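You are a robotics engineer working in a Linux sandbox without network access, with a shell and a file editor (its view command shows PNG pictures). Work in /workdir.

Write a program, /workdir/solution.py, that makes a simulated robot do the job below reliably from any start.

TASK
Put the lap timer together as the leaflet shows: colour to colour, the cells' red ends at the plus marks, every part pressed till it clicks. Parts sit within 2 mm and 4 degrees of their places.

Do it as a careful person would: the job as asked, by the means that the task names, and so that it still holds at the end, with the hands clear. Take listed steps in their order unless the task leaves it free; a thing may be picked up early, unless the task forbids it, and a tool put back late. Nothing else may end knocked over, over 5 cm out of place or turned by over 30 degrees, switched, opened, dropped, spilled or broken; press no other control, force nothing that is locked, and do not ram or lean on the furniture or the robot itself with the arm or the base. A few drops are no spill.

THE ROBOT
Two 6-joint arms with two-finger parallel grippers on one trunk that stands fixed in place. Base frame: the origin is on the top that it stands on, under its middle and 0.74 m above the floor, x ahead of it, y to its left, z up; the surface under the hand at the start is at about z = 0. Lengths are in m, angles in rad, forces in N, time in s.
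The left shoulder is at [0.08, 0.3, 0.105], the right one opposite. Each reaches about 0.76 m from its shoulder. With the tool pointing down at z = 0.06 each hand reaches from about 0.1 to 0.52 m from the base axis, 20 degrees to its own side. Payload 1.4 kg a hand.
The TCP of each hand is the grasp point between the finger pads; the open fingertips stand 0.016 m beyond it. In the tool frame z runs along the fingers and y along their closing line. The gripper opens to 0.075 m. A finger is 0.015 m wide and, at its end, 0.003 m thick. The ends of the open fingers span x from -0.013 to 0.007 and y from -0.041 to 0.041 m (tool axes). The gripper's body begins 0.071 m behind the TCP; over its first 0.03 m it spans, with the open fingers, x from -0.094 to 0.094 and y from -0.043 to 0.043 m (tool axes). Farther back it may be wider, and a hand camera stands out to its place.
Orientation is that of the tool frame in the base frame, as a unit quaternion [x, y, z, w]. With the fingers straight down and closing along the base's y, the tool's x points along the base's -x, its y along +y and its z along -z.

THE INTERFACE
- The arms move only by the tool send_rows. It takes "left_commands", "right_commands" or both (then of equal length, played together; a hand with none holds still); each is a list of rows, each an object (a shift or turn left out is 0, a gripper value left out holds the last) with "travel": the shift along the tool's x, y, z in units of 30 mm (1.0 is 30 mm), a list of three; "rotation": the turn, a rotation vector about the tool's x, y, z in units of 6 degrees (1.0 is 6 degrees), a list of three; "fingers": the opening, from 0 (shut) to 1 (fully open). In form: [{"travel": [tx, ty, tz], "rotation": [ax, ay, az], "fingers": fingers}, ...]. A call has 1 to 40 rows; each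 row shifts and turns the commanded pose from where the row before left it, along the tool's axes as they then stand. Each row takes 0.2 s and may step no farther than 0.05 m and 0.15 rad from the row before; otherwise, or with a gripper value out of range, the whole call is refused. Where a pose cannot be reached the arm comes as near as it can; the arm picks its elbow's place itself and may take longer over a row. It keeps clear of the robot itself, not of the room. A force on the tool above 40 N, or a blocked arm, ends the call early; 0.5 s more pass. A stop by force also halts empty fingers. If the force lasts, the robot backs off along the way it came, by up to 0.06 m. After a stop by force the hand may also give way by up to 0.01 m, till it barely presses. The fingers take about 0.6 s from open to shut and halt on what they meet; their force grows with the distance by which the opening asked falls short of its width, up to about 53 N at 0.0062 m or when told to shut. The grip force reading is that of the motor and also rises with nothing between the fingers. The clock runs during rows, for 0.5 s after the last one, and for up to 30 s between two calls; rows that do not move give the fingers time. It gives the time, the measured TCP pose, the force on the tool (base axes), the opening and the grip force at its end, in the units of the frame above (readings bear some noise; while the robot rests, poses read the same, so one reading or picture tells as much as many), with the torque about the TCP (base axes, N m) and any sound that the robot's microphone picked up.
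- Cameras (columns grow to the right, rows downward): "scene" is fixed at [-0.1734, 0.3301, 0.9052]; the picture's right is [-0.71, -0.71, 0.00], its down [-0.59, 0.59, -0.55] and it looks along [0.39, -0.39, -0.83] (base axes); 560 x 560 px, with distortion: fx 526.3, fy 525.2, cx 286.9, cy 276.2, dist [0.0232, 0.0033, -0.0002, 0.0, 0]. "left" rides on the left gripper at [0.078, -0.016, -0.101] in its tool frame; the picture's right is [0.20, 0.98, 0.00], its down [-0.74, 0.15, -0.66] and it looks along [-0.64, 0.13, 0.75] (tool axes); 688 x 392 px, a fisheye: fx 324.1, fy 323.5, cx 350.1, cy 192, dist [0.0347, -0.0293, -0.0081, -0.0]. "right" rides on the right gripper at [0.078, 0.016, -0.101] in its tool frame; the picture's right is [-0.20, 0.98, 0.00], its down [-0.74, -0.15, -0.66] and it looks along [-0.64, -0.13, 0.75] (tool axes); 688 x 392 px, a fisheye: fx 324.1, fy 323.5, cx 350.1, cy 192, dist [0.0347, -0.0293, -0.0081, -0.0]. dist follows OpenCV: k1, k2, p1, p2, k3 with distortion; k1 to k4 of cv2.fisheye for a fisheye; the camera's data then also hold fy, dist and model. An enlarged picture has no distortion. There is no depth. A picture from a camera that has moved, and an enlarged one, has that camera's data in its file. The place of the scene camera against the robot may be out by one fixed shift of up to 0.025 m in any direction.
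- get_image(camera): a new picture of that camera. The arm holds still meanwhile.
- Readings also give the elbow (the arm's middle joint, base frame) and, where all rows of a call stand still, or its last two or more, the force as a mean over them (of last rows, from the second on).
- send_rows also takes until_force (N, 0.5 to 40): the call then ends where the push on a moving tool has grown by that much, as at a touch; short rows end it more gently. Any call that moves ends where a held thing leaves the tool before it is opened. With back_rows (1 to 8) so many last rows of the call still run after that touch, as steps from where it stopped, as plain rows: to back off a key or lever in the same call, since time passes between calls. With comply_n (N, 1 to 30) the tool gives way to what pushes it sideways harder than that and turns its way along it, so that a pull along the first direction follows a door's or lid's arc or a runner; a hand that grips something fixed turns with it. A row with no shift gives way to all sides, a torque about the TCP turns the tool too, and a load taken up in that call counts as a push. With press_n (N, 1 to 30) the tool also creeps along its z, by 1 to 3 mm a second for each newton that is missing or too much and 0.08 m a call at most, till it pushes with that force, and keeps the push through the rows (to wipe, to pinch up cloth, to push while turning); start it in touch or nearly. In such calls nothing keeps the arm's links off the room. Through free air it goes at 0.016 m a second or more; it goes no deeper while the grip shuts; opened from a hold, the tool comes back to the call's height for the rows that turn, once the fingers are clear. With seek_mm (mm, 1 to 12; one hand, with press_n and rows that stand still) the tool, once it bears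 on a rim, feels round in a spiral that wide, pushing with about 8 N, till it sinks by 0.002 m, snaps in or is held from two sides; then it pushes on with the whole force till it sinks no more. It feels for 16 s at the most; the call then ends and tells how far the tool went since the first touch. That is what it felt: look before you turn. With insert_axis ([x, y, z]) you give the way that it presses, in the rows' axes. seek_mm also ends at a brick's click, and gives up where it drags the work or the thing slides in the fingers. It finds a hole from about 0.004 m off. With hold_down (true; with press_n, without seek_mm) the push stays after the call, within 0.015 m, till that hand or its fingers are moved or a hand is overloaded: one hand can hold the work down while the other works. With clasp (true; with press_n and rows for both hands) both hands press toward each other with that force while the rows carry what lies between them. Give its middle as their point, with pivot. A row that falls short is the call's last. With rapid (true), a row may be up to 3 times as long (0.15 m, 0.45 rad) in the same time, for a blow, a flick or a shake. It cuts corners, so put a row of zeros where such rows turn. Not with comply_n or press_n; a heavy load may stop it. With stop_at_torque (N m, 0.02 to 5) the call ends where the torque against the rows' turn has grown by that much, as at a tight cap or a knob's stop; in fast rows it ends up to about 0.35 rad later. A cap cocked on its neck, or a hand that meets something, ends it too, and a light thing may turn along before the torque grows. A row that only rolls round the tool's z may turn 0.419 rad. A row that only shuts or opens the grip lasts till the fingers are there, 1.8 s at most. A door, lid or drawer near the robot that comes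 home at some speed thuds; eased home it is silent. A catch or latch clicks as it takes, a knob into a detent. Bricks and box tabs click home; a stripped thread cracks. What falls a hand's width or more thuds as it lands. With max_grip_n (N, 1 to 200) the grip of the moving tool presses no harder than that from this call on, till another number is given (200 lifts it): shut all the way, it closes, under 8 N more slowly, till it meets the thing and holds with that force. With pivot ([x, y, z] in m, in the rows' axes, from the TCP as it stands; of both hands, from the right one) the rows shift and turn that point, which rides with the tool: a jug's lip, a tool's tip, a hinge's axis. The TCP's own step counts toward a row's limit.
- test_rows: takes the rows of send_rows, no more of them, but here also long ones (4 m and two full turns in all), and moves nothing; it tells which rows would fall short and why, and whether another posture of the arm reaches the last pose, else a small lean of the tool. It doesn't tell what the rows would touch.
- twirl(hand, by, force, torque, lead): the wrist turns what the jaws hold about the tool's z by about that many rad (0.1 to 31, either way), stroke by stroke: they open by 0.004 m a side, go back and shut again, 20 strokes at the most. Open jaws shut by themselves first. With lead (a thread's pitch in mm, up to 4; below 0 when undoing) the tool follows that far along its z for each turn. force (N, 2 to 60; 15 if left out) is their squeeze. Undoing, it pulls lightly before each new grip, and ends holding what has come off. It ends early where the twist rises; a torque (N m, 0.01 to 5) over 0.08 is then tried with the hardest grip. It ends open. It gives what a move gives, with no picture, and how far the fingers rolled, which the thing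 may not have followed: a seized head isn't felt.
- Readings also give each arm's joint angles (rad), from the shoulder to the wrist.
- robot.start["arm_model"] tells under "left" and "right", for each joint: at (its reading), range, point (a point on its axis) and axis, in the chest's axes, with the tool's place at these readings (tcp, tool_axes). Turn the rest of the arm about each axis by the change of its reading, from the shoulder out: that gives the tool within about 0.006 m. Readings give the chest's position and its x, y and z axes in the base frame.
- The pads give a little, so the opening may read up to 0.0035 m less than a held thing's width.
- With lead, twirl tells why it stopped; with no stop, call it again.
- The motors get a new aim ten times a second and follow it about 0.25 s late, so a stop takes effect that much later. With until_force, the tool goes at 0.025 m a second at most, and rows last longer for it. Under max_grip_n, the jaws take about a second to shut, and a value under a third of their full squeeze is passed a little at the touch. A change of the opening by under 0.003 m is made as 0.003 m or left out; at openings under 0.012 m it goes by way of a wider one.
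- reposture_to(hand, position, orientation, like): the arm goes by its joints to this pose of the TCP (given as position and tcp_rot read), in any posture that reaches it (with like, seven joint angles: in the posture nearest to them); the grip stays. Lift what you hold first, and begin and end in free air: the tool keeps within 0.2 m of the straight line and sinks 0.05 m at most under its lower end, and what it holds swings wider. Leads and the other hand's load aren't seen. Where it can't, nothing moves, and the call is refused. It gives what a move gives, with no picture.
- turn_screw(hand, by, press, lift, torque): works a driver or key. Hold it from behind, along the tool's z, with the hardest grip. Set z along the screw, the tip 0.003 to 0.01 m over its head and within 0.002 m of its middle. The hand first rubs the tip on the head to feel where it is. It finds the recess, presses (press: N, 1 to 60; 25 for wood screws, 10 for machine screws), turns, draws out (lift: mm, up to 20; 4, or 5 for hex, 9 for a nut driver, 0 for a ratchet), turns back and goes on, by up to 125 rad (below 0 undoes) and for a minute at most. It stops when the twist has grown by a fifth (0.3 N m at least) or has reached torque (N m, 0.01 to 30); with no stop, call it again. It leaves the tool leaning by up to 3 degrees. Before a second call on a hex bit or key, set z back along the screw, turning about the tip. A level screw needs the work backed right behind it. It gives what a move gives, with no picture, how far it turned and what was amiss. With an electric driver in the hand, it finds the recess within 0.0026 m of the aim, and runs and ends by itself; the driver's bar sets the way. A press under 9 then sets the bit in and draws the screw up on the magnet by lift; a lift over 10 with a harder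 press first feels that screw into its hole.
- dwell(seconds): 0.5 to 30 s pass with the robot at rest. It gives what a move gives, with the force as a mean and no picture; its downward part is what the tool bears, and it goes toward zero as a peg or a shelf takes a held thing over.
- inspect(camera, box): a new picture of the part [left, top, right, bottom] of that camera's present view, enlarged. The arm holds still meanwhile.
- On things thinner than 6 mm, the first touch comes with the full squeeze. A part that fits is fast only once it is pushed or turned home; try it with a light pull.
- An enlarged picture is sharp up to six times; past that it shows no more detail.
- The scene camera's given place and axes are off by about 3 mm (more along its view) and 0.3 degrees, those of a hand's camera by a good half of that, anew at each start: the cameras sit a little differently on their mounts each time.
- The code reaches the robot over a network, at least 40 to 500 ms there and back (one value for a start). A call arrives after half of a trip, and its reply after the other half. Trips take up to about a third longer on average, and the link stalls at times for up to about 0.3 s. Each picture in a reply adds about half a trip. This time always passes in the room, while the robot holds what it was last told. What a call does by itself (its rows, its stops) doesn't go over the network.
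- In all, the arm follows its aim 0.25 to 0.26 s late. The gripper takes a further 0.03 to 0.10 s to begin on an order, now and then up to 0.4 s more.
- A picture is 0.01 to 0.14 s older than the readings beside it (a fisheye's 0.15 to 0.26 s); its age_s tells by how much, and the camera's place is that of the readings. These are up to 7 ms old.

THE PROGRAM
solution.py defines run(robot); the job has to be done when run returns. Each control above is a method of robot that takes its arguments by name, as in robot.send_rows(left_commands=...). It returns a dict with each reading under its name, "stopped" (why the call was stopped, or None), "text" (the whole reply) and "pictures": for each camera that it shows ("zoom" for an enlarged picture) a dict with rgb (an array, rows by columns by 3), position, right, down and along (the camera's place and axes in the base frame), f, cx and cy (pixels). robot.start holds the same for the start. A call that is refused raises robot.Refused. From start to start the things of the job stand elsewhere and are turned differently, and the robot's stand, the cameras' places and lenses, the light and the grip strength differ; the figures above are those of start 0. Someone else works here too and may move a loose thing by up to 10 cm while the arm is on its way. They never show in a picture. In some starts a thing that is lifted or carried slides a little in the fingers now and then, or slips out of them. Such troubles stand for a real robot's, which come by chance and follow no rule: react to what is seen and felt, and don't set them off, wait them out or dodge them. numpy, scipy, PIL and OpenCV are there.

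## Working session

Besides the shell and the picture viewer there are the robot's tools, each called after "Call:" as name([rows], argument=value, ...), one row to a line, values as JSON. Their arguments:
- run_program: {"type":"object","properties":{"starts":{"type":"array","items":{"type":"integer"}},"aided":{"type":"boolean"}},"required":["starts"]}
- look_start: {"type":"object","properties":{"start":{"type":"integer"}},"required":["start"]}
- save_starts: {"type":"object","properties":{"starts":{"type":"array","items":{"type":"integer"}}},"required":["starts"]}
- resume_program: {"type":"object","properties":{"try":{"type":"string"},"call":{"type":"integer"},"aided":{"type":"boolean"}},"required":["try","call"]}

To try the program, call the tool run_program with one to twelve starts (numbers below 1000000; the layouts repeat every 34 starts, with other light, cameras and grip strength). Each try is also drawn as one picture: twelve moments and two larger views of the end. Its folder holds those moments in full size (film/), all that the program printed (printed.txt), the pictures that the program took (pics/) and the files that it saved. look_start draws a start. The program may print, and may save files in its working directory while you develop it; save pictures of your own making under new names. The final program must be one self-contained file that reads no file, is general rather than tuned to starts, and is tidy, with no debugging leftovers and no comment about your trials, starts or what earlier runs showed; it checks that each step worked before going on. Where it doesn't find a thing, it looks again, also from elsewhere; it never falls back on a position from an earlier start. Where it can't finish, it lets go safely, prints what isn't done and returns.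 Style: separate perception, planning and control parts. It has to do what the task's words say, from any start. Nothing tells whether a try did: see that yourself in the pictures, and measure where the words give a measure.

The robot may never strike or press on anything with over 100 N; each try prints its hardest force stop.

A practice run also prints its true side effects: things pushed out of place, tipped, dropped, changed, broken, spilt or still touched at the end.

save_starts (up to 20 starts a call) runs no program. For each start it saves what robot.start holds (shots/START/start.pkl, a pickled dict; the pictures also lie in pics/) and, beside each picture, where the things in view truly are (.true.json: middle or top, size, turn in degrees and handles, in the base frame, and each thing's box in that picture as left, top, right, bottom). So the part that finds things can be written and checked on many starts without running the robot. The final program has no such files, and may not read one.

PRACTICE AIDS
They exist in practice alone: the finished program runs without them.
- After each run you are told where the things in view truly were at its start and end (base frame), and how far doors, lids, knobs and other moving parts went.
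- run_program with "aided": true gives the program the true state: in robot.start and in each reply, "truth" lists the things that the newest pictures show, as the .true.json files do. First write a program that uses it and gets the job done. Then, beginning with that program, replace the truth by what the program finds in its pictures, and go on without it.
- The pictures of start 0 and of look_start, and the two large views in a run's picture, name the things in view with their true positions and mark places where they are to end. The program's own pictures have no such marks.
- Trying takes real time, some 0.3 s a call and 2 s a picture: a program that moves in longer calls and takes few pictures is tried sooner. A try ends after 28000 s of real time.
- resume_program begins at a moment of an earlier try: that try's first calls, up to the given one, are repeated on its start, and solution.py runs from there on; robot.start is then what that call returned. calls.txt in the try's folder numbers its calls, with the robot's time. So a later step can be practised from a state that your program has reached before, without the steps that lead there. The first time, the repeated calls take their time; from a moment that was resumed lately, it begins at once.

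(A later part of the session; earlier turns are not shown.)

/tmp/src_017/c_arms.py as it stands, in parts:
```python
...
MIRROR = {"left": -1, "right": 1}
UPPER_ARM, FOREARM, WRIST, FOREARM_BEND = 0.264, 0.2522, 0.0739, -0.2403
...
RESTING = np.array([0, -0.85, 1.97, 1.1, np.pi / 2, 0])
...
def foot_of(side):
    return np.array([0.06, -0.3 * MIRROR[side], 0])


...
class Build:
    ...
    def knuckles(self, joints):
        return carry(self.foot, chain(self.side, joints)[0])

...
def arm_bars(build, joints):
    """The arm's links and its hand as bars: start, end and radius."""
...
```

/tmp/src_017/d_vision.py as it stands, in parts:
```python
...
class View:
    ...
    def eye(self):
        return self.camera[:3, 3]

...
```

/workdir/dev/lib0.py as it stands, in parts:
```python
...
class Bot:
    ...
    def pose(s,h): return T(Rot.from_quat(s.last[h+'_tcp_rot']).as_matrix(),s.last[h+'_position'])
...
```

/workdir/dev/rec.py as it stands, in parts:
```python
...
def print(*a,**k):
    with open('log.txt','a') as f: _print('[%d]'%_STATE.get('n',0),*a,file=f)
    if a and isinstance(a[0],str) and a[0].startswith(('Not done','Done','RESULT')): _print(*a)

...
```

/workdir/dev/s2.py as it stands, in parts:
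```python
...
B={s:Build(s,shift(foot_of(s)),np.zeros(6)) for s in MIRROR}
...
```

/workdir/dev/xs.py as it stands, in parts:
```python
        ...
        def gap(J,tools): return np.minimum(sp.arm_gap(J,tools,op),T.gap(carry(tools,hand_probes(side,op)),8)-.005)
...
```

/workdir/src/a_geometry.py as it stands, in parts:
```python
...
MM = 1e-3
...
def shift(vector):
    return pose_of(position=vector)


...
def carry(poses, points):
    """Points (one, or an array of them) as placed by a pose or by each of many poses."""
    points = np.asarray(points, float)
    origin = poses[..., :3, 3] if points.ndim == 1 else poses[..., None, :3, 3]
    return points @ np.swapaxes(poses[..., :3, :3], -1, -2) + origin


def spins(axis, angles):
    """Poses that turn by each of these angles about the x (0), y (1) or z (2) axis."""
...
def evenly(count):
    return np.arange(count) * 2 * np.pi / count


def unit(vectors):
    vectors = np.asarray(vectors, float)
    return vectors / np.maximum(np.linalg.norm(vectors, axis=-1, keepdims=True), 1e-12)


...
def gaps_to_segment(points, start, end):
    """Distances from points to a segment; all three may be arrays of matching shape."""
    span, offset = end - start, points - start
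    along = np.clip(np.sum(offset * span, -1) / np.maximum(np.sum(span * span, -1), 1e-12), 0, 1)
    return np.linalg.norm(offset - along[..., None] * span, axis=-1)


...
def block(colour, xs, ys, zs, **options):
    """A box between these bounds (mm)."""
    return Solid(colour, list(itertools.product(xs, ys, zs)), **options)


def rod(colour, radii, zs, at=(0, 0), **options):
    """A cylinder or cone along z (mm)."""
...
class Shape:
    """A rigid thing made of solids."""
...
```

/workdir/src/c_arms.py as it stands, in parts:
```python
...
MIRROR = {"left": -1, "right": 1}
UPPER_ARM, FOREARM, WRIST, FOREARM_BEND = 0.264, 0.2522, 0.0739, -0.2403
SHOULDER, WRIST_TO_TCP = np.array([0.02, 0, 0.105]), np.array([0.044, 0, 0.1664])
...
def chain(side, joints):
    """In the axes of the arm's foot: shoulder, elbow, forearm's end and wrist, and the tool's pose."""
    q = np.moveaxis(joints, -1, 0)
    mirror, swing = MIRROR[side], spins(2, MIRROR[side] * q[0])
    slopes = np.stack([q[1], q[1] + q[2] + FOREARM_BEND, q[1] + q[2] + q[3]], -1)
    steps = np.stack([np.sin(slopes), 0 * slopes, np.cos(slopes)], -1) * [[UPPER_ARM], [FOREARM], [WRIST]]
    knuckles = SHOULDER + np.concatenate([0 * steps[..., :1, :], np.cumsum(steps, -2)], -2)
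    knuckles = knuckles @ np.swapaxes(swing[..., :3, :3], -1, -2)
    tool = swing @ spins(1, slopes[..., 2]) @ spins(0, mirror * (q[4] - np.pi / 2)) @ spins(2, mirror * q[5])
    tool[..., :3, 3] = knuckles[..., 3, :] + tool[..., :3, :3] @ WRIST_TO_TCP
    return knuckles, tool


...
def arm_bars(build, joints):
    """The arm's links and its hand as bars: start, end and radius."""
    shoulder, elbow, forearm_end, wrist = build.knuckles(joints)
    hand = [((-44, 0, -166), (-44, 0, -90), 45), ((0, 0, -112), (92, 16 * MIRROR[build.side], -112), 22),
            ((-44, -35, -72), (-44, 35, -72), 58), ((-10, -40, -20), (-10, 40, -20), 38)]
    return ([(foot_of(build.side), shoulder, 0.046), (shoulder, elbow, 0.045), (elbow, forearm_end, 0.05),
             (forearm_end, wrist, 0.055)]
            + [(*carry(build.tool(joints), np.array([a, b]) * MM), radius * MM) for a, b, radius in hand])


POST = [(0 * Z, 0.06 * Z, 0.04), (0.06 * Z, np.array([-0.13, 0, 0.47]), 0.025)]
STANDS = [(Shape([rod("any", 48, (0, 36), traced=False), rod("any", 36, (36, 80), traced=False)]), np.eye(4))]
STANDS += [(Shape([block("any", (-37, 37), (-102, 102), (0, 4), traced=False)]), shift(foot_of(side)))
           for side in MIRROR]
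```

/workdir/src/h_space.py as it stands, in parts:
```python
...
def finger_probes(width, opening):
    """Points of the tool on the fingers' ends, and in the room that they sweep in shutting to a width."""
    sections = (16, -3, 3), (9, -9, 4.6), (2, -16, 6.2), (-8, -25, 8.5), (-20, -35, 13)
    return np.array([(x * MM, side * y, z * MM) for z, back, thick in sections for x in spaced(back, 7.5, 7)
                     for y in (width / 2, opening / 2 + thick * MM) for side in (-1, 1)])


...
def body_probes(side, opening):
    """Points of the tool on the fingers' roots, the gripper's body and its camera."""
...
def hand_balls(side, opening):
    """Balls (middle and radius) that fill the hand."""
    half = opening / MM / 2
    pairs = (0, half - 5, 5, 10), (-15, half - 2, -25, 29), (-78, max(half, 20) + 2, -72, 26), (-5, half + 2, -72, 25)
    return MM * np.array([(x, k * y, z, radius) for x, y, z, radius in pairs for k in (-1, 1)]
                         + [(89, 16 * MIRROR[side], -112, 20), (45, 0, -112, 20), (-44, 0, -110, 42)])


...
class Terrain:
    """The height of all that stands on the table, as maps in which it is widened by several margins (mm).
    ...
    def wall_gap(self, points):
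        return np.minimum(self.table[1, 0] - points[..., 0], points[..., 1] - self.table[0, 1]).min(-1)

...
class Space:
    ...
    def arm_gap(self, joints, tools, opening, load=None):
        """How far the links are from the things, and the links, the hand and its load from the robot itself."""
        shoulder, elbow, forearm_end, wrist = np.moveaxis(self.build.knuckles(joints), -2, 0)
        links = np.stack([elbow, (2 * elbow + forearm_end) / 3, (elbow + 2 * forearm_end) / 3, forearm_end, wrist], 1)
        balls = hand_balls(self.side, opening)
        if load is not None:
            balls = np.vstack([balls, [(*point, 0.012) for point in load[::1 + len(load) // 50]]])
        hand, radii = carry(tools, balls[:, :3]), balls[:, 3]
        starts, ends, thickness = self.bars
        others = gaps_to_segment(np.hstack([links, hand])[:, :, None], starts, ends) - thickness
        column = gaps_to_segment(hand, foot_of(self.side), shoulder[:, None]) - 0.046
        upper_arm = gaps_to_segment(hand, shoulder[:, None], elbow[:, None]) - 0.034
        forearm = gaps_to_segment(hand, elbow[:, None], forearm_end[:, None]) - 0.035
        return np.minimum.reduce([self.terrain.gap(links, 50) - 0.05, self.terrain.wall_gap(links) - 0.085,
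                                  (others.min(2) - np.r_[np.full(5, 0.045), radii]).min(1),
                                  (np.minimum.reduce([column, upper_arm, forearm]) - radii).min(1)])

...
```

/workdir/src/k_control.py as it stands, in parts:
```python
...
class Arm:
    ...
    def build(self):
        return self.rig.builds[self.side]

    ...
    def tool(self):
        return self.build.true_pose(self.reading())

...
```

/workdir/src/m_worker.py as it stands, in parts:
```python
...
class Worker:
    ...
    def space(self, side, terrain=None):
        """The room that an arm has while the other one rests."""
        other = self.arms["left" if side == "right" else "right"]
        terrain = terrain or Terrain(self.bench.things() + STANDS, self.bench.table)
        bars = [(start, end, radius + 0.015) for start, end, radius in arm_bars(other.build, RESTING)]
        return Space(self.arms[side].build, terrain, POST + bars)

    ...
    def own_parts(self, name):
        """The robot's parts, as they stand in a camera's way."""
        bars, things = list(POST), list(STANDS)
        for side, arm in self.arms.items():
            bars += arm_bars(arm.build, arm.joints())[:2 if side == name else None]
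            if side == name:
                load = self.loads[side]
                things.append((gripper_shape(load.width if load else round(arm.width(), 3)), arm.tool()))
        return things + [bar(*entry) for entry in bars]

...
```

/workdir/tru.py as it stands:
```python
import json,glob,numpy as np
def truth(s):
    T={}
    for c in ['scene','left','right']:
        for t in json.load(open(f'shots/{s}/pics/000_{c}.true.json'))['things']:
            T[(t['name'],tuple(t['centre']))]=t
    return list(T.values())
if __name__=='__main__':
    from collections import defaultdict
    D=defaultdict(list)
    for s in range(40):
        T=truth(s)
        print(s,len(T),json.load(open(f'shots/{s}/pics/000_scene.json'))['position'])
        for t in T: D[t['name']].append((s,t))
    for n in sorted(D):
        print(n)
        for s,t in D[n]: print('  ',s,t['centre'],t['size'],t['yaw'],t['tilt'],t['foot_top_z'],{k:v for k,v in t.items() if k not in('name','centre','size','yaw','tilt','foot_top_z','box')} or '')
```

```bash
cd /workdir && cat > dev/s4.py <<'E'
__name__='x';exec(open('/workdir/dev/s2.py').read())
def sdbox(P,lo,hi):
    lo,hi=np.array(lo),np.array(hi);q=np.abs(P-(lo+hi)/2)-(hi-lo)/2;return np.linalg.norm(np.maximum(q,0),axis=-1)+np.minimum(q.max(-1),0)
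def sdcyl(P,r,top):
    q=np.stack([np.linalg.norm(P[...,:2],axis=-1)-r,P[...,2]-top],-1);return np.linalg.norm(np.maximum(q,0),axis=-1)+np.minimum(q.max(-1),0)
def hp(side,op):
    h=op*500;r=max(43,h+26);m=MIRROR[side];pts=[]
    for g,(z,back,th) in zip((0,0,1,1,1),((16,-3,3),(2,-16,6.2),(-20,-35,13),(-37,-50,18),(-55,-70,26))):
        pts+=[(x,k*(h+th),z,g) for x in np.linspace(back,7.5,2 if z>0 else 3) for k in(-1,1)]
    pts+=[(x,y,z,2) for x in np.linspace(-94,8,4) for y in np.linspace(-43,43,4) for z in(-71,-90)]
    pts+=[(x,16*m+y,z,3) for x in(73,105) for y in(-16,16) for z in(-96,-128)]
    pts+=[(x,y,-107,4) for x in(25,50) for y in(-12,12)]
    pts+=[(-44+30*np.cos(a),30*np.sin(a),z,5) for a in evenly(8) for z in(-110,-140,-170)]
    return np.array(pts)
def prep(L):
    P=[];K=[];Q=[];M=[]
    for side,op,j in L:
        b=B[side];m=np.array([1,MIRROR[side],1]);P.append(carry(b.tool(j),hp(side,op)[:,:3]*MM)*1e3*m);K.append(b.knuckles(j)*1e3*m);M.append(MIRROR[side])
    P,K=np.array(P),np.array(K);sw=np.arctan2(K[:,0,1]+300,K[:,0,0]-60)
    loc=np.einsum('npi,nij->npj',P-[60,-300,0],spins(2,sw)[:,:3,:3]);ua=unit(K[:,1]-K[:,0]);ya=spins(2,sw)[:,:3,1]
    up=np.einsum('npi,nij->npj',P-K[:,:1],np.stack([np.cross(ya,ua),ya,ua],-1))
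    L=np.concatenate([K[:,a:a+1]+(K[:,a+1:a+2]-K[:,a:a+1])*np.linspace(0,1,n)[:,None] for a,n in((0,6),(1,8),(2,3))],1)
    loc[...,1]*=np.array(M)[:,None];up[...,1]*=np.array(M)[:,None]
    return P,loc,up,L
G=hp('left',0)[:,3].astype(int);KO=B['left'].knuckles(RESTING)*1e3
N=dict(g0=0,g1=0,g2=0,g3=0,g4=0,g5=0,bx0=-33,bx1=33,by=98,bz=65,lx0=-35,lx1=55,ly0=-42,ly1=42,lz=140,ux0=-30,ux1=30,uy0=-35,uy1=35,pr=45,pz=40,qr=35,qz=80,sx=0,tx=-130,sr=25,Lr=40,ox=0)
keys=list(N);p0=np.array(list(N.values()),float)
def gaps(p,d):
    P,loc,up,L=d;v=dict(zip(keys,p));inf=p[:6][G];a,b=np.array([v['sx'],0,60]),np.array([v['tx'],0,470])
    box=lambda Q:sdbox(Q,(v['bx0'],-v['by'],-99),(v['bx1'],v['by'],v['bz']));l1=lambda Q:sdbox(Q,(v['lx0'],v['ly0'],0),(v['lx1'],v['ly1'],v['lz']))
    o=P-[60,300,0];oa=unit(KO[1]-KO[0]);ou=(P-KO[0])@np.stack([np.cross(Y,oa),Y,oa],-1);ub=lambda Q:sdbox(Q,(v['ux0'],v['uy0'],0),(v['ux1'],v['uy1'],264))
    F=[box(P-[60,-300,0]),box(o),l1(loc),l1(o),ub(up),ub(ou),sdcyl(P,v['pr'],v['pz']),sdcyl(P,v['qr'],v['qz']),gaps_to_segment(P,a,b)-v['sr']]
    return np.stack([(f-inf).min(1) for f in F]+[(gaps_to_segment(L,a,b)-v['sr']-v['Lr']).min(1)],1)
names='box obox l1 ol1 upper oupper pbase pbase2 post Lpost'.split()
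line=[(s,op,(J[k]+J[k-1])/2) for s,op,J,k,_,_ in S if k and k>20];d=prep(line)
r=least_squares(lambda p:np.r_[gaps(p,d).min(1)/3,(p-p0)/20],p0,loss='cauchy',diff_step=None,x_scale=10,max_nfev=25);p=r.x
print(dict(zip(keys,p.round().astype(int).tolist())));g=gaps(p,d)
for i,n in enumerate(names):
    q=g.min(1)[g.argmin(1)==i]
    if len(q): print(n,len(q),np.percentile(q,[0,10,30,50,70,90,100]).round(0))
path=[(s,op,J[k-1]+(J[k]-J[k-1])*t) for s,op,J,k,_,_ in S if k and k<=20 for t in(.25,.5,.75,1)];gp=gaps(p,prep(path)).reshape(-1,4,len(names)).min(1)
for i,n in enumerate(names):
    q=gp.min(1)[gp.argmin(1)==i]
    if len(q): print('path',n,len(q),np.percentile(q,[0,10,30,50,70,90,100]).round(0))
for i in np.argsort(-g.min(1))[:25]:
    s,op,j=line[i];T=B[s].tool(j);print(round(g[i].min()),names[g[i].argmin()],s,op,T[:3,3],T[:3,0].round(1),T[:3,2].round(1),j.round(1))
E
time python dev/s4.py
```

```text
{'g0': -14, 'g1': -10, 'g2': -2, 'g3': -17, 'g4': -30, 'g5': 9, 'bx0': -52, 'bx1': 48, 'by': 121, 'bz': 75, 'lx0': -22, 'lx1': 69, 'ly0': -62, 'ly1': 46, 'lz': 151, 'ux0': -30, 'ux1': 40, 'uy0': -53, 'uy1': 50, 'pr': 67, 'pz': 62, 'qr': 43, 'qz': 114, 'sx': 6, 'tx': -125, 'sr': 31, 'Lr': 12, 'ox': 0}
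box 127 [-10.  -5.  -1.   0.   4.   7.  16.]
obox 50 [-7. -4. -2. -1.  2.  9. 20.]
l1 167 [-20.  -9.  -4.  -0.   3.   8.  22.]
ol1 33 [-13.  -8.  -1.   1.   6.  23.  63.]
upper 75 [-9. -6. -2.  0.  4.  9. 13.]
oupper 10 [-12.  -7.  -2.   2.   4.  15.  17.]
pbase 37 [-16.  -5.  -2.  -0.   2.   6.   9.]
pbase2 73 [-23.  -9.  -3.   0.   3.   9.  16.]
post 148 [-27. -10.  -4.   0.   4.  11.  23.]
Lpost 13 [-2. -2. -1.  0.  7. 11. 18.]
path box 9 [ 2.  6.  8. 11. 14. 16. 18.]
path obox 8 [ 5.  7.  8. 14. 18. 21. 25.]
path l1 46 [-11.  -2.   3.   7.  10.  12.  23.]
path ol1 10 [ 5. 13. 21. 24. 35. 46. 56.]
path upper 10 [-1. -0.  3.  5.  7. 13. 16.]
path pbase 11 [-0.  3.  8.  9. 13. 16. 21.]
path pbase2 21 [-4.  0.  5.  9. 12. 21. 26.]
path post 73 [-5.  1.  4.  8. 12. 21. 37.]
63 ol1 left 0.05 [ 0.186 -0.222  0.154] [-1.  0. -0.] [-0.  -0.4 -0.9] [1.2 0.8 0.6 1.3 1.4 1.2]
40 ol1 left 0.05 [ 0.257 -0.219  0.145] [-0.7 -0.  -0.7] [ 0.7 -0.4 -0.6] [1.3 0.6 1.2 0.6 2.2 0.9]
26 ol1 left 0 [ 0.067 -0.213  0.136] [-0.6 -0.3  0.8] [-0.7 -0.3 -0.6] [1.2 0.9 0.9 1.3 0.7 1.7]
24 ol1 right 0 [0.079 0.218 0.148] [-0.9  0.   0.3] [-0.3  0.4 -0.9] [1.3 0.6 1.1 1.  1.2 1.5]
23 post right 0 [-0.071 -0.146  0.097] [-0.5 -0.9 -0. ] [-0.  0. -1.] [ 2.1 -0.2  2.1  1.2  1.6  1. ]
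22 post right 0 [ 0.063 -0.04   0.099] [-0.4 -0.9  0.2] [-0.  -0.2 -1. ] [1.5 0.3 1.7 1.4 1.6 0.3]
22 l1 right 0 [ 0.148 -0.235  0.096] [-0.5  0.8 -0. ] [-0.1 -0.1 -1. ] [ 0.3 -0.5  2.3  1.4  1.6  1.3]
20 obox right 0 [0.123 0.188 0.075] [-0.2 -0.7 -0.7] [ 0.3  0.7 -0.7] [1.5 0.4 1.7 0.2 1.8 0.1]
19 ol1 left 0.075 [ 0.187 -0.214  0.07 ] [ 0.9  0.4 -0.3] [-0.1 -0.4 -0.9] [ 1.3  0.7  1.1  0.9  1.4 -1.3]
19 post left 0 [-0.022  0.1    0.079] [ 1.   0.1 -0. ] [-0.  0. -1.] [ 2.1 -0.1  2.1  1.2  1.5 -1. ]
19 post right 0 [-0.003 -0.114  0.061] [-0.6 -0.8 -0. ] [-0.  0. -1.] [ 1.7 -0.2  2.3  1.   1.5  0.8]
18 Lpost left 0 [-0.072 -0.212  0.239] [-0.9  0.  -0.4] [ 0.3 -0.7 -0.7] [1.9 0.5 1.  1.  2.1 1.5]
18 post right 0 [0.008 0.08  0.085] [-0.8  0.4  0.4] [-0.4  0.2 -0.9] [1.4 0.3 1.8 0.9 1.1 1.9]
17 obox right 0.03 [0.084 0.139 0.037] [ 1.  -0.2 -0.1] [-0.1  0.1 -1. ] [ 1.6  0.6  1.3  1.1  1.4 -1.3]
17 oupper right 0 [0.026 0.225 0.152] [ 0.4 -0.5 -0.7] [-0.4  0.6 -0.7] [ 1.5  0.5  1.2  0.7  1.2 -0.5]
17 post left 0 [0.06  0.055 0.115] [0.7 0.1 0.7] [ 0.7 -0.4 -0.6] [ 2.2 -0.1  2.3  1.   2.5 -1. ]
16 post right 0 [0.031 0.07  0.084] [ 0.8 -0.4 -0.4] [-0.4  0.2 -0.9] [ 1.6  0.2  1.7  0.9  1.2 -1. ]
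16 box left 0 [-0.011  0.186  0.034] [-0.3  1.   0. ] [ 0.1  0.  -1. ] [ 2.  -0.3  2.4  1.1  1.6  0.7]
16 pbase2 right 0 [ 0.005 -0.097  0.037] [ 1.   0.1 -0. ] [-0.  0. -1.] [ 2.  -0.2  2.3  0.9  1.6 -1.2]
15 post right 0.03 [ 0.01  -0.131  0.125] [ 0.5 -0.9 -0. ] [ 0.  0. -1.] [ 1.9 -0.2  2.   1.3  1.6 -0.1]
15 ol1 right 0.075 [0.118 0.143 0.082] [ 0.1 -1.  -0.1] [ 0.   0.1 -1. ] [ 1.5  0.8  0.8  1.4  1.6 -0.2]
15 post right 0.075 [-0.02  -0.138  0.061] [-0.1 -1.   0. ] [ 0.2 -0.  -1. ] [ 2.1 -0.   2.1  1.2  1.8  0.7]
15 oupper left 0 [ 0.048 -0.153  0.076] [ 0.5  0.7 -0.4] [-0.4 -0.2 -0.9] [ 1.5  0.7  1.1  1.1  1.1 -0.7]
14 post right 0.03 [0.012 0.069 0.102] [ 0.7  0.1 -0.7] [-0.7  0.  -0.7] [ 1.5  0.4  1.6  1.3  0.8 -1.8]
14 obox right 0 [0.122 0.203 0.068] [-0.7 -0.4 -0.6] [ 0.5  0.4 -0.8] [1.5 0.6 1.4 0.7 2.1 0.8]
real	0m57.322s
user	0m54.031s
sys	0m4.557s
```

```bash
cd /workdir && sed -i 's/^def prep(L):/S=[(s[0],.075)+s[2:] for s in S]\ndef prep(L):/' dev/s4.py && time python dev/s4.py | head -36
```

```text
{'g0': -5, 'g1': -3, 'g2': 4, 'g3': -10, 'g4': -6, 'g5': 0, 'bx0': -42, 'bx1': 43, 'by': 111, 'bz': 64, 'lx0': -35, 'lx1': 61, 'ly0': -53, 'ly1': 40, 'lz': 139, 'ux0': -25, 'ux1': 33, 'uy0': -41, 'uy1': 44, 'pr': 58, 'pz': 48, 'qr': 41, 'qz': 84, 'sx': 11, 'tx': -132, 'sr': 22, 'Lr': 22, 'ox': 0}
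box 111 [-17.  -5.  -2.  -0.   1.   4.  10.]
obox 50 [-5. -3. -1.  0.  2.  5.  9.]
l1 171 [-15.  -8.  -4.  -0.   1.   5.   9.]
ol1 33 [-8. -6. -1.  1.  4. 22. 65.]
upper 87 [-10.  -5.  -1.  -0.   4.   9.  13.]
oupper 11 [-7. -6. -0.  0.  2.  9. 12.]
pbase 30 [-10.  -3.  -1.  -0.   2.   5.   6.]
pbase2 69 [-15.  -6.  -2.  -0.   1.   3.  10.]
post 158 [-24.  -8.  -3.   0.   2.   6.  26.]
Lpost 13 [-2. -2. -1.  0.  8. 12. 16.]
path box 18 [-10.  -6.  -2.  -1.   1.   4.  24.]
path obox 10 [-11.  -5.  -3.   0.   2.  12.  19.]
path l1 44 [-10.  -8.  -4.  -2.   0.   4.   7.]
path ol1 8 [ 7. 14. 25. 31. 40. 48. 52.]
path upper 4 [ 2.  2.  3.  3.  4.  8. 11.]
path pbase 10 [-11.  -5.  -1.   0.   2.   9.  24.]
path pbase2 15 [-6. -2. -2.  0.  4.  8. 13.]
path post 79 [-15.  -7.  -2.   4.   9.  17.  54.]
65 ol1 left 0.075 [ 0.186 -0.222  0.154] [-1.  0. -0.] [-0.  -0.4 -0.9] [1.2 0.8 0.6 1.3 1.4 1.2]
42 ol1 left 0.075 [ 0.257 -0.219  0.145] [-0.7 -0.  -0.7] [ 0.7 -0.4 -0.6] [1.3 0.6 1.2 0.6 2.2 0.9]
28 ol1 left 0.075 [ 0.187 -0.214  0.07 ] [ 0.9  0.4 -0.3] [-0.1 -0.4 -0.9] [ 1.3  0.7  1.1  0.9  1.4 -1.3]
26 post right 0.075 [-0.071 -0.146  0.097] [-0.5 -0.9 -0. ] [-0.  0. -1.] [ 2.1 -0.2  2.1  1.2  1.6  1. ]
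24 ol1 right 0.075 [0.118 0.143 0.082] [ 0.1 -1.  -0.1] [ 0.   0.1 -1. ] [ 1.5  0.8  0.8  1.4  1.6 -0.2]
18 post right 0.075 [-0.02  -0.138  0.061] [-0.1 -1.   0. ] [ 0.2 -0.  -1. ] [ 2.1 -0.   2.1  1.2  1.8  0.7]
18 post right 0.075 [ 0.01  -0.131  0.125] [ 0.5 -0.9 -0. ] [ 0.  0. -1.] [ 1.9 -0.2  2.   1.3  1.6 -0.1]
16 Lpost left 0.075 [-0.08   0.136  0.12 ] [0.8 0.6 0. ] [-0.2  0.3 -1. ] [ 2.1  0.   1.8  1.4  1.3 -0.4]
16 post left 0.075 [-0.022  0.1    0.079] [ 1.   0.1 -0. ] [-0.  0. -1.] [ 2.1 -0.1  2.1  1.2  1.5 -1. ]
15 post right 0.075 [-0.037 -0.144  0.09 ] [ 0.5 -0.9  0. ] [-0. -0. -1.] [ 2.1 -0.2  2.1  1.2  1.5  0. ]
13 upper left 0.075 [0.221 0.331 0.142] [-0.8  0.1 -0.6] [ 0.6  0.2 -0.8] [ 0.1 -0.9  2.3  1.   1.8 -0. ]
13 upper right 0.075 [-0.014 -0.162  0.056] [ 0.3 -0.9  0. ] [-0.3 -0.1 -0.9] [ 1.7 -0.2  2.3  1.1  1.2 -0.2]
13 upper left 0.075 [-0.03   0.179  0.065] [ 0.8  0.7 -0. ] [ 0.1 -0.1 -1. ] [ 2.3 -0.3  2.3  1.1  1.7 -0.1]
13 upper left 0.075 [0.014 0.44  0.065] [ 0.2 -1.   0. ] [ 0.  0. -1.] [-1.9 -0.3  2.3  1.1  1.6 -0.1]
13 Lpost left 0.075 [ 0.046 -0.124  0.152] [0.9 0.1 0.3] [ 0.3 -0.4 -0.9] [ 1.9  0.4  1.4  1.1  2.  -1.3]
12 ol1 left 0.075 [ 0.168 -0.204  0.051] [-0.7  0.5 -0.5] [ 0.4 -0.3 -0.9] [1.4 0.8 1.  1.  2.  0.8]
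12 oupper left 0.075 [-0.072 -0.212  0.239] [-0.9  0.  -0.4] [ 0.3 -0.7 -0.7] [1.9 0.5 1.  1.  2.1 1.5]
real	1m8.154s
user	1m2.963s
sys	0m5.103s
```

```bash
cd /workdir && cat > dev/s5.py <<'E'
__name__='x';exec(open('/workdir/dev/s2.py').read())
op=.075
FEET=[(Shape([rod("any",54,(0,46),traced=False),rod("any",38,(46,82),traced=False)]),np.eye(4))]+[(Shape([block("any",(-37,37),(-103,103),(0,62),traced=False)]),shift(foot_of(s))) for s in MIRROR]
T=Terrain(FEET,np.array([[-.3,-.9],[.9,.9]]))
def data(L):
    out=[]
    for side in MIRROR:
        J=np.array([j for s,j in L if s==side]);b=B[side];out.append((side,b.tool(J),b.knuckles(J),np.array([i for i,(s,j) in enumerate(L) if s==side])))
    return out,len(L)
def hb(side,p):
    half=37.5
    pairs=(0,half-5,5,10+p[0]),(-15,half-2,-25,29+p[1]),(-78,half+2,-72,26+p[2]),(-5,half+2,-72,25+p[3])
    return MM*np.array([(x,k*y,z,r) for x,y,z,r in pairs for k in(-1,1)]+[(89,16*MIRROR[side],-112,20+p[4]),(45,0,-112,20+p[5]),(-44,0,-110,42+p[6])])
names='tip root back front cam mount motor col upper fore post px tx elbow mid fend other'.split()
def gaps(p,d):
    G=np.zeros((d[1],7));I=np.zeros((d[1],7),int)
    for side,tools,K,idx in d[0]:
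        balls=hb(side,p);H=carry(tools,balls[:,:3]);r=balls[:,3];sh,el,fe,wr=[K[:,i:i+1] for i in range(4)]
        links=np.concatenate([(sh+el)/2,el,(2*el+fe)/3,(el+2*fe)/3,fe,wr],1);lr=np.array([.04+p[14]*MM,.045+p[13]*MM,.04+p[14]*MM,.04+p[14]*MM,.045+p[15]*MM,.045+p[15]*MM])
        a,b=np.array([p[11]*MM,0,.06]),np.array([-.13+p[12]*MM,0,.47]);o=B['left' if side=='right' else 'right']
        st,en,th=[np.array(c) for c in zip(*arm_bars(o,RESTING))]
        F=[gaps_to_segment(H,foot_of(side),sh)-.046-p[7]*MM-r,gaps_to_segment(H,sh,el)-.034-p[8]*MM-r,gaps_to_segment(H,el,fe)-.035-p[9]*MM-r,gaps_to_segment(H,a,b)-.025-p[10]*MM-r,gaps_to_segment(links,a,b)-.025-p[10]*MM-lr,
           (gaps_to_segment(np.hstack([links,H])[:,:,None],st,en)-th-p[16]*MM).min(2)-np.r_[lr,r]]
        for k,f in enumerate(F): G[idx,k]=f.min(1)*1e3;I[idx,k]=f.argmin(1)
        G[idx,6]=np.where(np.minimum(T.gap(carry(tools,body_probes(side,op)),8)-.004,T.gap(carry(tools,finger_probes(op,op)),4))<0,-1,99)
    return G,I
gn='col upper fore post Lpost other terrain'.split()
hit=data([(s,J[k]) for s,_,J,k,_,_ in S if k and k>20]);free=data([(s,J[k-3]) for s,_,J,k,_,_ in S if k and k>22]+[(s,J[i]) for s,_,J,k,_,_ in S if not k for i in(25,32,39)])
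pl=[(s,J[k-1]+(J[k]-J[k-1])*t) for s,_,J,k,_,_ in S if k and k<=20 for t in(.25,.5,.75,1)];path=data(pl)
def report(p):
    G,I=gaps(p,hit);g=G.min(1);gp=gaps(p,path)[0].reshape(-1,4,7).min(1);gf=gaps(p,free)[0][:,:6].min(1)
    print('missed',(g>0).sum(),(g>4).sum(),'of',len(g),'path',(gp.min(1)>0).sum(),(gp.min(1)>4).sum(),'free blocked',np.percentile(gf,[1,10,25,50]).round())
    for k,n in enumerate(gn[:6]):
        sel=(G.argmin(1)==k)&(G[:,6]>0)
        if sel.any(): print(' ',n,sel.sum(),np.percentile(g[sel],[0,10,50,90,100]).round(),{int(i):(int((sel&(I[:,k]==i)).sum()),int(np.median(g[sel&(I[:,k]==i)])),int(g[sel&(I[:,k]==i)].max())) for i in set(I[sel,k])})
p0=np.zeros(len(names));report(p0)
def res(p):
    g=gaps(p,hit)[0].min(1);gf=gaps(p,free)[0][:,:6].min(1);gp=gaps(p,path)[0].reshape(-1,4,7).min((1,2))
    return np.r_[np.maximum(np.r_[g,gp]+1,0)/1.5,np.minimum(gf,0)/8,p/6]
p=least_squares(res,p0,loss='soft_l1',max_nfev=20,x_scale=5).x;print(dict(zip(names,p.round().astype(int).tolist())));report(p)
E
time python dev/s5.py
```

```text
missed 109 45 of 733 path 55 41 free blocked [-18.  -7.  -2.   4.]
  col 163 [-17. -12.  -6.   1.   5.] {1: (2, -12, -10), 2: (28, -5, 5), 3: (28, -6, 2), 4: (10, 1, 4), 5: (8, 0, 4), 6: (15, -1, 2), 7: (11, -4, 0), 8: (57, -6, 2), 9: (4, -13, -7)}
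  upper 68 [-12.  -8.  -2.   4.  17.] {8: (68, -2, 16)}
  fore 1 [53. 53. 53. 53. 53.] {10: (1, 53, 53)}
  post 139 [-30. -16.  -7.   4.  39.] {0: (1, -4, -4), 1: (2, 0, 2), 2: (9, -9, 4), 3: (13, -9, 2), 4: (22, -4, 38), 5: (30, -4, 15), 6: (6, -15, 11), 7: (5, -11, 6), 8: (48, -10, 27), 9: (3, -21, -6)}
  Lpost 17 [-22. -20. -11.   4.  23.] {2: (1, -4, -4), 3: (9, -17, -4), 4: (6, 0, 22), 5: (1, -5, -5)}
  other 43 [-19. -11.   2.  17.  43.] {6: (2, 0, 2), 7: (3, 5, 9), 8: (6, -1, 2), 9: (4, -2, 0), 10: (16, 3, 42), 11: (10, 2, 35), 12: (2, 5, 17)}
{'tip': 2, 'root': 0, 'back': 7, 'front': 4, 'cam': -3, 'mount': -9, 'motor': 0, 'col': 0, 'upper': 9, 'fore': 0, 'post': -4, 'px': 11, 'tx': -6, 'elbow': 0, 'mid': -3, 'fend': 40, 'other': 4}
missed 27 7 of 733 path 17 6 free blocked [-36. -13.  -6.   0.]
  col 143 [-17. -12.  -6.  -3.   4.] {1: (4, -10, -3), 2: (21, -7, 0), 3: (23, -7, -2), 4: (12, -5, 0), 5: (9, -6, 0), 6: (20, -5, 0), 7: (12, -7, 1), 8: (40, -6, 4), 9: (2, -4, -4)}
  upper 87 [-18. -14.  -8.  -1.   5.] {8: (86, -7, 4), 7: (1, -7, -7)}
  post 108 [-27. -16.  -9.  -2.   4.] {0: (1, -8, -8), 1: (3, -5, 0), 2: (6, -8, 2), 3: (9, -9, -1), 4: (13, -13, -1), 5: (22, -11, 3), 6: (7, -14, -3), 7: (1, -9, -9), 8: (46, -7, 1)}
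  Lpost 49 [-48. -36. -17.   1.   3.] {2: (1, 1, 1), 3: (6, -11, -9), 4: (17, -27, 1), 5: (25, -17, 2)}
  other 44 [-30. -21.  -7.   4.  48.] {4: (7, -9, 0), 5: (2, -14, -4), 6: (2, -5, -3), 7: (2, -2, 0), 8: (4, -12, -2), 9: (2, -10, -6), 10: (14, -6, 32), 11: (9, -14, 21), 12: (2, 16, 47)}
real	0m51.447s
user	0m46.879s
sys	0m1.240s
```

```bash
cd /workdir && python - <<'E'
s=open('dev/s5.py').read()
s=s.replace("fend other'.split()","fend other ma mb mr'.split()")
s=s.replace("links=np.concatenate([(sh+el)/2,el,(2*el+fe)/3,(el+2*fe)/3,fe,wr],1);lr=np.array([","mo=motor(side,K,p)[:,None];links=np.concatenate([mo,el,(2*el+fe)/3,(el+2*fe)/3,fe,wr],1);lr=np.array([.035+p[19]*MM-.04-p[14]*MM+")
s=s.replace("zip(*arm_bars(o,RESTING))]","zip(*arm_bars(o,RESTING),(o.knuckles(RESTING)[3],motor(o.side,o.knuckles(RESTING)[None],p)[0],.035+p[19]*MM))]")
s=s.replace("def gaps(p,d):","""def motor(side,K,p):
    e=unit(K[:,3]-K[:,2]);n=unit(np.cross(Z,(K[:,0]-foot_of(side))*[1,1,0]));out=np.cross(e,n)
    return K[:,3]+(.05+p[17]*MM)*out+p[18]*MM*e
def gaps(p,d):""")
s+="""
G,I=gaps(p,hit);L=[(s,J[k],why) for s,_,J,k,why,_ in S if k and k>20]
for i in np.argsort(-G.min(1))[:10]:
    s,j,why=L[i];t=B[s].tool(j);print(round(G[i].min()),gn[G[i].argmin()],I[i,G[i].argmin()],s,why[-9:],t[:3,3],t[:3,0].round(1),t[:3,2].round(1),j.round(1))
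print(B['left'].knuckles(RESTING),B['left'].tool(RESTING),motor('left',B['left'].knuckles(RESTING)[None],p))
"""
open('dev/s5.py','w').write(s)
E
python dev/s5.py | tail -30
```

```text
  col 163 [-17. -12.  -6.   1.   5.] {1: (2, -12, -10), 2: (28, -5, 5), 3: (28, -6, 2), 4: (10, 1, 4), 5: (8, 0, 4), 6: (15, -1, 2), 7: (11, -4, 0), 8: (57, -6, 2), 9: (4, -13, -7)}
  upper 68 [-12.  -8.  -2.   4.  17.] {8: (68, -2, 16)}
  fore 1 [53. 53. 53. 53. 53.] {10: (1, 53, 53)}
  post 132 [-30. -17.  -8.   1.  27.] {0: (1, -4, -4), 1: (2, 0, 2), 2: (9, -9, 4), 3: (13, -9, 2), 4: (18, -5, 6), 5: (28, -5, 13), 6: (6, -15, 11), 7: (4, -15, -6), 8: (48, -10, 27), 9: (3, -21, -6)}
  Lpost 24 [-22. -20.  -9.   5.  23.] {0: (8, 0, 11), 2: (1, -4, -4), 3: (9, -17, -4), 4: (5, -2, 22), 5: (1, -5, -5)}
  other 43 [-19. -11.   1.  12.  43.] {0: (6, 7, 13), 6: (2, 0, 2), 7: (2, 4, 5), 8: (6, -1, 2), 9: (4, -2, 0), 10: (14, 3, 42), 11: (8, -4, 15), 12: (1, -6, -6)}
{'tip': 2, 'root': 0, 'back': 6, 'front': 1, 'cam': -2, 'mount': -15, 'motor': 0, 'col': 1, 'upper': 9, 'fore': 0, 'post': -6, 'px': 14, 'tx': -3, 'elbow': 0, 'mid': -3, 'fend': 6, 'other': 2, 'ma': 15, 'mb': -11, 'mr': 3}
missed 27 9 of 733 path 7 3 free blocked [-20.  -8.  -4.   1.]
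  col 142 [-18. -12.  -7.  -2.   4.] {1: (4, -10, -3), 2: (24, -8, 0), 3: (25, -8, 1), 4: (13, -4, 0), 5: (9, -6, 0), 6: (16, -4, 0), 7: (10, -7, -2), 8: (41, -6, 3)}
  upper 89 [-18. -14.  -7.  -1.  10.] {8: (88, -7, 10), 7: (1, -5, -5)}
  post 129 [-28. -16.  -7.  -2.   7.] {0: (1, -7, -7), 1: (3, -3, -1), 2: (6, -6, 2), 3: (11, -8, -2), 4: (16, -9, 0), 5: (31, -10, 3), 6: (8, -9, 7), 7: (4, -15, -6), 8: (49, -5, 0)}
  Lpost 26 [-16. -14.  -8.  -0.  25.] {0: (10, -5, -1), 2: (1, 0, 0), 3: (9, -12, 2), 4: (5, -3, 24), 5: (1, -6, -6)}
  other 45 [-28. -19.  -6.   5.  48.] {0: (11, -8, 48), 6: (2, -3, -1), 7: (2, 0, 1), 8: (5, -6, 0), 9: (3, -6, -3), 10: (12, -8, 34), 11: (10, -10, 23)}
48 other 0 left ot's body [ 0.067 -0.144  0.035] [-1.  -0.3 -0. ] [ 0.  -0.1 -1. ] [1.5 0.6 1.4 1.  1.6 1.7]
34 other 10 right ot's body [0.084 0.14  0.037] [ 1.  -0.2 -0.1] [-0.1  0.1 -1. ] [ 1.6  0.6  1.3  1.1  1.5 -1.3]
25 Lpost 4 right ot's body [ 0.048 -0.145  0.052] [0.9 0.1 0.5] [ 0.5 -0.2 -0.9] [ 2.2  0.1  2.3  1.3  1.8 -0.9]
23 other 11 left ot's body [ 0.039 -0.161  0.032] [ 0.2  0.8 -0.5] [-0.2 -0.5 -0.8] [ 1.5  0.5  1.7  0.5  1.3 -0.2]
10 upper 8 left ot's body [0.082 0.176 0.054] [0.  0.8 0.6] [-0.   0.6 -0.8] [ 1.5  0.3  2.1  1.4  1.6 -0.1]
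10 other 10 left ot's body [ 0.113 -0.164  0.046] [-0.3  0.9 -0.4] [ 0.1 -0.4 -0.9] [1.5 0.6 1.4 0.8 1.6 0.2]
7 post 6 left ot's body [ 0.077 -0.062  0.063] [0.6 0.8 0. ] [ 0.2 -0.1 -1. ] [ 1.7  0.4  1.6  1.1  1.7 -0.5]
7 other 11 left ot's body [ 0.047 -0.154  0.075] [ 0.5  0.7 -0.4] [-0.4 -0.2 -0.9] [ 1.5  0.7  1.1  1.1  1.1 -0.7]
4 upper 8 left ot's body [0.08  0.428 0.101] [-0.5 -0.8 -0.4] [ 0.3  0.3 -0.9] [-1.7 -0.7  2.4  1.2  1.2 -0.7]
4 col 8 left ot's body [0.045 0.485 0.072] [-0.6 -0.7 -0.4] [-0.   0.6 -0.8] [-1.4 -0.8  2.6  0.8  1.7 -0.5]
[[ 0.08   0.3    0.105]
 [-0.118  0.3    0.279]
 [ 0.076  0.3    0.44 ]
 [ 0.135  0.3    0.395]] [[-0.605  0.     0.797  0.241]
 [ 0.     1.     0.     0.3  ]
 [-0.797  0.    -0.605  0.26 ]
 [ 0.     0.     0.     1.   ]] [[0.165 0.3   0.454]]
```

```bash
cd /workdir && python - <<'E'
import re
def sub(f,a,b,n=1):
    s=open(f).read();assert a in s,(f,a);open(f,'w').write(s.replace(a,b) if n==0 else s.replace(a,b,n))
open('dev/ed.py','w').write('''def sub(f,a,b,n=1):
    import glob
    f=glob.glob('/workdir/src/'+f+'_*.py')[0] if len(f)==1 else f
    s=open(f).read();assert a in s,(f,a);assert n!=1 or s.count(a)==1,(f,a,s.count(a));open(f,'w').write(s.replace(a,b))
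''')
exec(open('dev/ed.py').read())
sub('c','''    """In the axes of the arm's foot: shoulder, elbow, forearm's end and wrist, and the tool's pose."""''','''    """In the axes of the arm's foot: shoulder, elbow, forearm's end, wrist and its motor, and the tool's pose."""''')
sub('c','''    slopes = np.stack([q[1], q[1] + q[2] + FOREARM_BEND, q[1] + q[2] + q[3]], -1)
    steps = np.stack([np.sin(slopes), 0 * slopes, np.cos(slopes)], -1) * [[UPPER_ARM], [FOREARM], [WRIST]]
''','''    slopes = np.stack([q[1], q[1] + q[2] + FOREARM_BEND, q[1] + q[2] + q[3], q[1] + q[2] + q[3] + MOTOR_BEND], -1)
    steps = np.stack([np.sin(slopes), 0 * slopes, np.cos(slopes)], -1) * [[UPPER_ARM], [FOREARM], [WRIST], [MOTOR]]
''')
sub('c','''UPPER_ARM, FOREARM, WRIST, FOREARM_BEND = 0.264, 0.2522, 0.0739, -0.2403''','''UPPER_ARM, FOREARM, WRIST, MOTOR, FOREARM_BEND, MOTOR_BEND = 0.264, 0.2522, 0.0739, 0.066, -0.2403, -1.74''')
sub('c','''    shoulder, elbow, forearm_end, wrist = build.knuckles(joints)''','''    shoulder, elbow, forearm_end, wrist, motor = build.knuckles(joints)''')
sub('c','''(forearm_end, wrist, 0.055)]''','''(forearm_end, wrist, 0.05), (wrist, motor, 0.038)]''')
sub('c','''POST = [(0 * Z, 0.06 * Z, 0.04), (0.06 * Z, np.array([-0.13, 0, 0.47]), 0.025)]
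STANDS = [(Shape([rod("any", 48, (0, 36), traced=False), rod("any", 36, (36, 80), traced=False)]), np.eye(4))]
STANDS += [(Shape([block("any", (-37, 37), (-102, 102), (0, 4), traced=False)]), shift(foot_of(side)))
           for side in MIRROR]''','''def stands(height):
    """The foot of the camera's post, and the plates of the arms as blocks of this height (mm)."""
    plate = Shape([block("any", (-37, 37), (-104, 104), (0, height), traced=False)])
    socket = Shape([rod("any", 52, (0, 44), traced=False), rod("any", 37, (44, 82), traced=False)])
    return [(socket, np.eye(4))] + [(plate, shift(foot_of(side))) for side in MIRROR]


POST = [(0 * Z, 0.06 * Z, 0.036), (np.array([0.01, 0, 0.06]), np.array([-0.133, 0, 0.47]), 0.024)]
PLATES, STANDS = stands(4), stands(62)  # as they look, and the room over them that no hand may enter''')
sub('m','list(POST), list(STANDS)','list(POST), list(PLATES)')
sub('h','''    pairs = (0, half - 5, 5, 10), (-15, half - 2, -25, 29), (-78, max(half, 20) + 2, -72, 26), (-5, half + 2, -72, 25)
    return MM * np.array([(x, k * y, z, radius) for x, y, z, radius in pairs for k in (-1, 1)]
                         + [(89, 16 * MIRROR[side], -112, 20), (45, 0, -112, 20), (-44, 0, -110, 42)])''','''    pairs = (0, half - 5, 5, 12), (-15, half - 2, -25, 29), (-78, max(half, 20) + 2, -72, 31), (-5, half + 2, -72, 26)
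    return MM * np.array([(x, k * y, z, radius) for x, y, z, radius in pairs for k in (-1, 1)]
                         + [(89, 16 * MIRROR[side], -112, 19), (45, 0, -112, 12), (-44, 0, -110, 42)])''')
sub('h','''        shoulder, elbow, forearm_end, wrist = np.moveaxis(self.build.knuckles(joints), -2, 0)
        links = np.stack([elbow, (2 * elbow + forearm_end) / 3, (elbow + 2 * forearm_end) / 3, forearm_end, wrist], 1)
''','''        shoulder, elbow, forearm_end, wrist, motor = np.moveaxis(self.build.knuckles(joints), -2, 0)
        links = np.stack([*np.linspace(elbow, forearm_end, 4), wrist, motor], 1)
        girths = np.array([0.045, 0.04, 0.04, 0.05, 0.045, 0.038])
''')
sub('h','''elbow[:, None]) - 0.034''','''elbow[:, None]) - 0.042''')
sub('h','''        return np.minimum.reduce([self.terrain.gap(links, 50) - 0.05, self.terrain.wall_gap(links) - 0.085,
                                  (others.min(2) - np.r_[np.full(5, 0.045), radii]).min(1),''','''        return np.minimum.reduce([self.terrain.gap(links, 50) - 0.045, self.terrain.wall_gap(links) - 0.06,
                                  (others.min(2) - np.r_[girths, radii]).min(1),''')
sub('m','radius + 0.015) for start','radius + 0.008) for start')
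E
cat dev/t8.py dev/lay.py; for r in runs/01[5-9]*; do echo -n "$r "; ls $r | tr '\n' ' '; echo; done
```

```text
exec(open('/workdir/dev/eng.py').read());exec(open('/workdir/dev/lay.py').read())
for s in eval(sys.argv[1]):
    b=true_bench(s)
    if b is None: print(s,'no base');continue
    w=Worker(FakeRobot(s),b);t0=time.process_time();out=[]
    for step in b.steps:
        for p in step:
            seat=b.base@p.seat
            if p.pose is not None:
                ter=Terrain(b.things(p)+STANDS,b.table);r=Route([w.space(k,ter) for k in MIRROR],b,p,seat);m=r.takings(p.pose)
                nm=''.join(x[0] for x in p.kind.name.split())
                out.append('%s:%s'%(nm,'%s%.1f'%(m[0].side[0],m[0].cost) if m else 'NONE%s(%d)'%(p.pose[:2,3].round(2),np.isfinite(r.to_go).sum())))
            p.pose,p.state=seat,'seated'
    print(s,b.base[:2,3].round(2),'%.0fs'%(time.process_time()-t0),' '.join(out),flush=True)
# a Bench from the truth of a layout
from tru import truth
import os;os.chdir('/workdir')
def true_bench(s):
    b=Bench();T=truth(s)
    for t in T:
        c=np.array(t['centre']);n=t['name']
        if n=='timer base': b.base=flat_pose(*c[:2],t['yaw']*DEG)
        if n=='peg block': b.fixtures[PEG_BLOCK]=flat_pose(*c[:2],t['yaw']*DEG)
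        if n=='cell rest': b.fixtures[CELL_REST]=flat_pose(*c[:2],t['yaw']*DEG)
    if b.base is None: return None
    x,y=b.base[:2,3];b.table=np.array([[x-.38,y-.61],[x+.43,y+.61]])
    b.fixtures[LEAFLET]=flat_pose(x+.31,y+.045,-np.pi/2)
    for t in T:
        if 'rest' in t['name']: continue
        for p in b.parts:
            if p.pose is None and all(w in t['name'] for w in p.kind.name.split()):
                k=p.kind;yaw=t['yaw']*DEG
                rest=k.rests[0] if (k.round or k is LID) else k.rests[1]
                a=0
                if k is CELL: a=yaw-heading(rest[:3,2])
                elif k.round and k is not KNOB: a=yaw+(np.pi if 'blue' in k.name and t['foot_top_z'][1]<.0195 else 98*DEG)-heading(rest[:3,2])
                elif k is LID: a=yaw
                elif k is not KNOB: a=yaw+(0 if k is PROCESSOR else 9*DEG)-heading(rest[:3,2])
                p.pose=flat_pose(*t['centre'][:2],a)@rest
                p.pose[2,3]+=max(0,t['foot_top_z'][0]);break
    return b
YAW_AERIAL=YAW_BOX=0
class FakeRobot:
    def __init__(s,n): s.start=pickle.load(open(f'/workdir/shots/{n}/start.pkl','rb'))
runs/015_start1 calls.txt ck film film.png log.txt pics printed.txt solution.py start.pkl views.pkl 
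runs/015_start7 calls.txt ck film film.png log.txt pics printed.txt solution.py start.pkl views.pkl 
runs/016_start1 calls.txt ck film film.png log.txt pics printed.txt solution.py start.pkl views.pkl 
runs/016_start11 calls.txt ck film film.png log.txt pics printed.txt solution.py start.pkl views.pkl 
runs/016_start7 calls.txt ck film film.png log.txt pics printed.txt solution.py start.pkl views.pkl 
runs/016_start9 calls.txt ck film film.png log.txt pics printed.txt solution.py start.pkl views.pkl 
runs/017_start1 calls.txt ck film film.png log.txt pics printed.txt solution.py start.pkl views.pkl 
runs/017_start11 calls.txt ck film film.png log.txt pics printed.txt solution.py start.pkl views.pkl 
runs/017_start7 calls.txt ck film film.png log.txt pics printed.txt solution.py start.pkl views.pkl 
runs/017_start9 calls.txt ck film film.png log.txt pics printed.txt solution.py start.pkl views.pkl 
runs/018_start7 calls.txt ck film film.png log.txt pics printed.txt solution.py start.pkl views.pkl 
runs/019_start7 calls.txt ck film film.png log.txt pics printed.txt solution.py start.pkl views.pkl 
```

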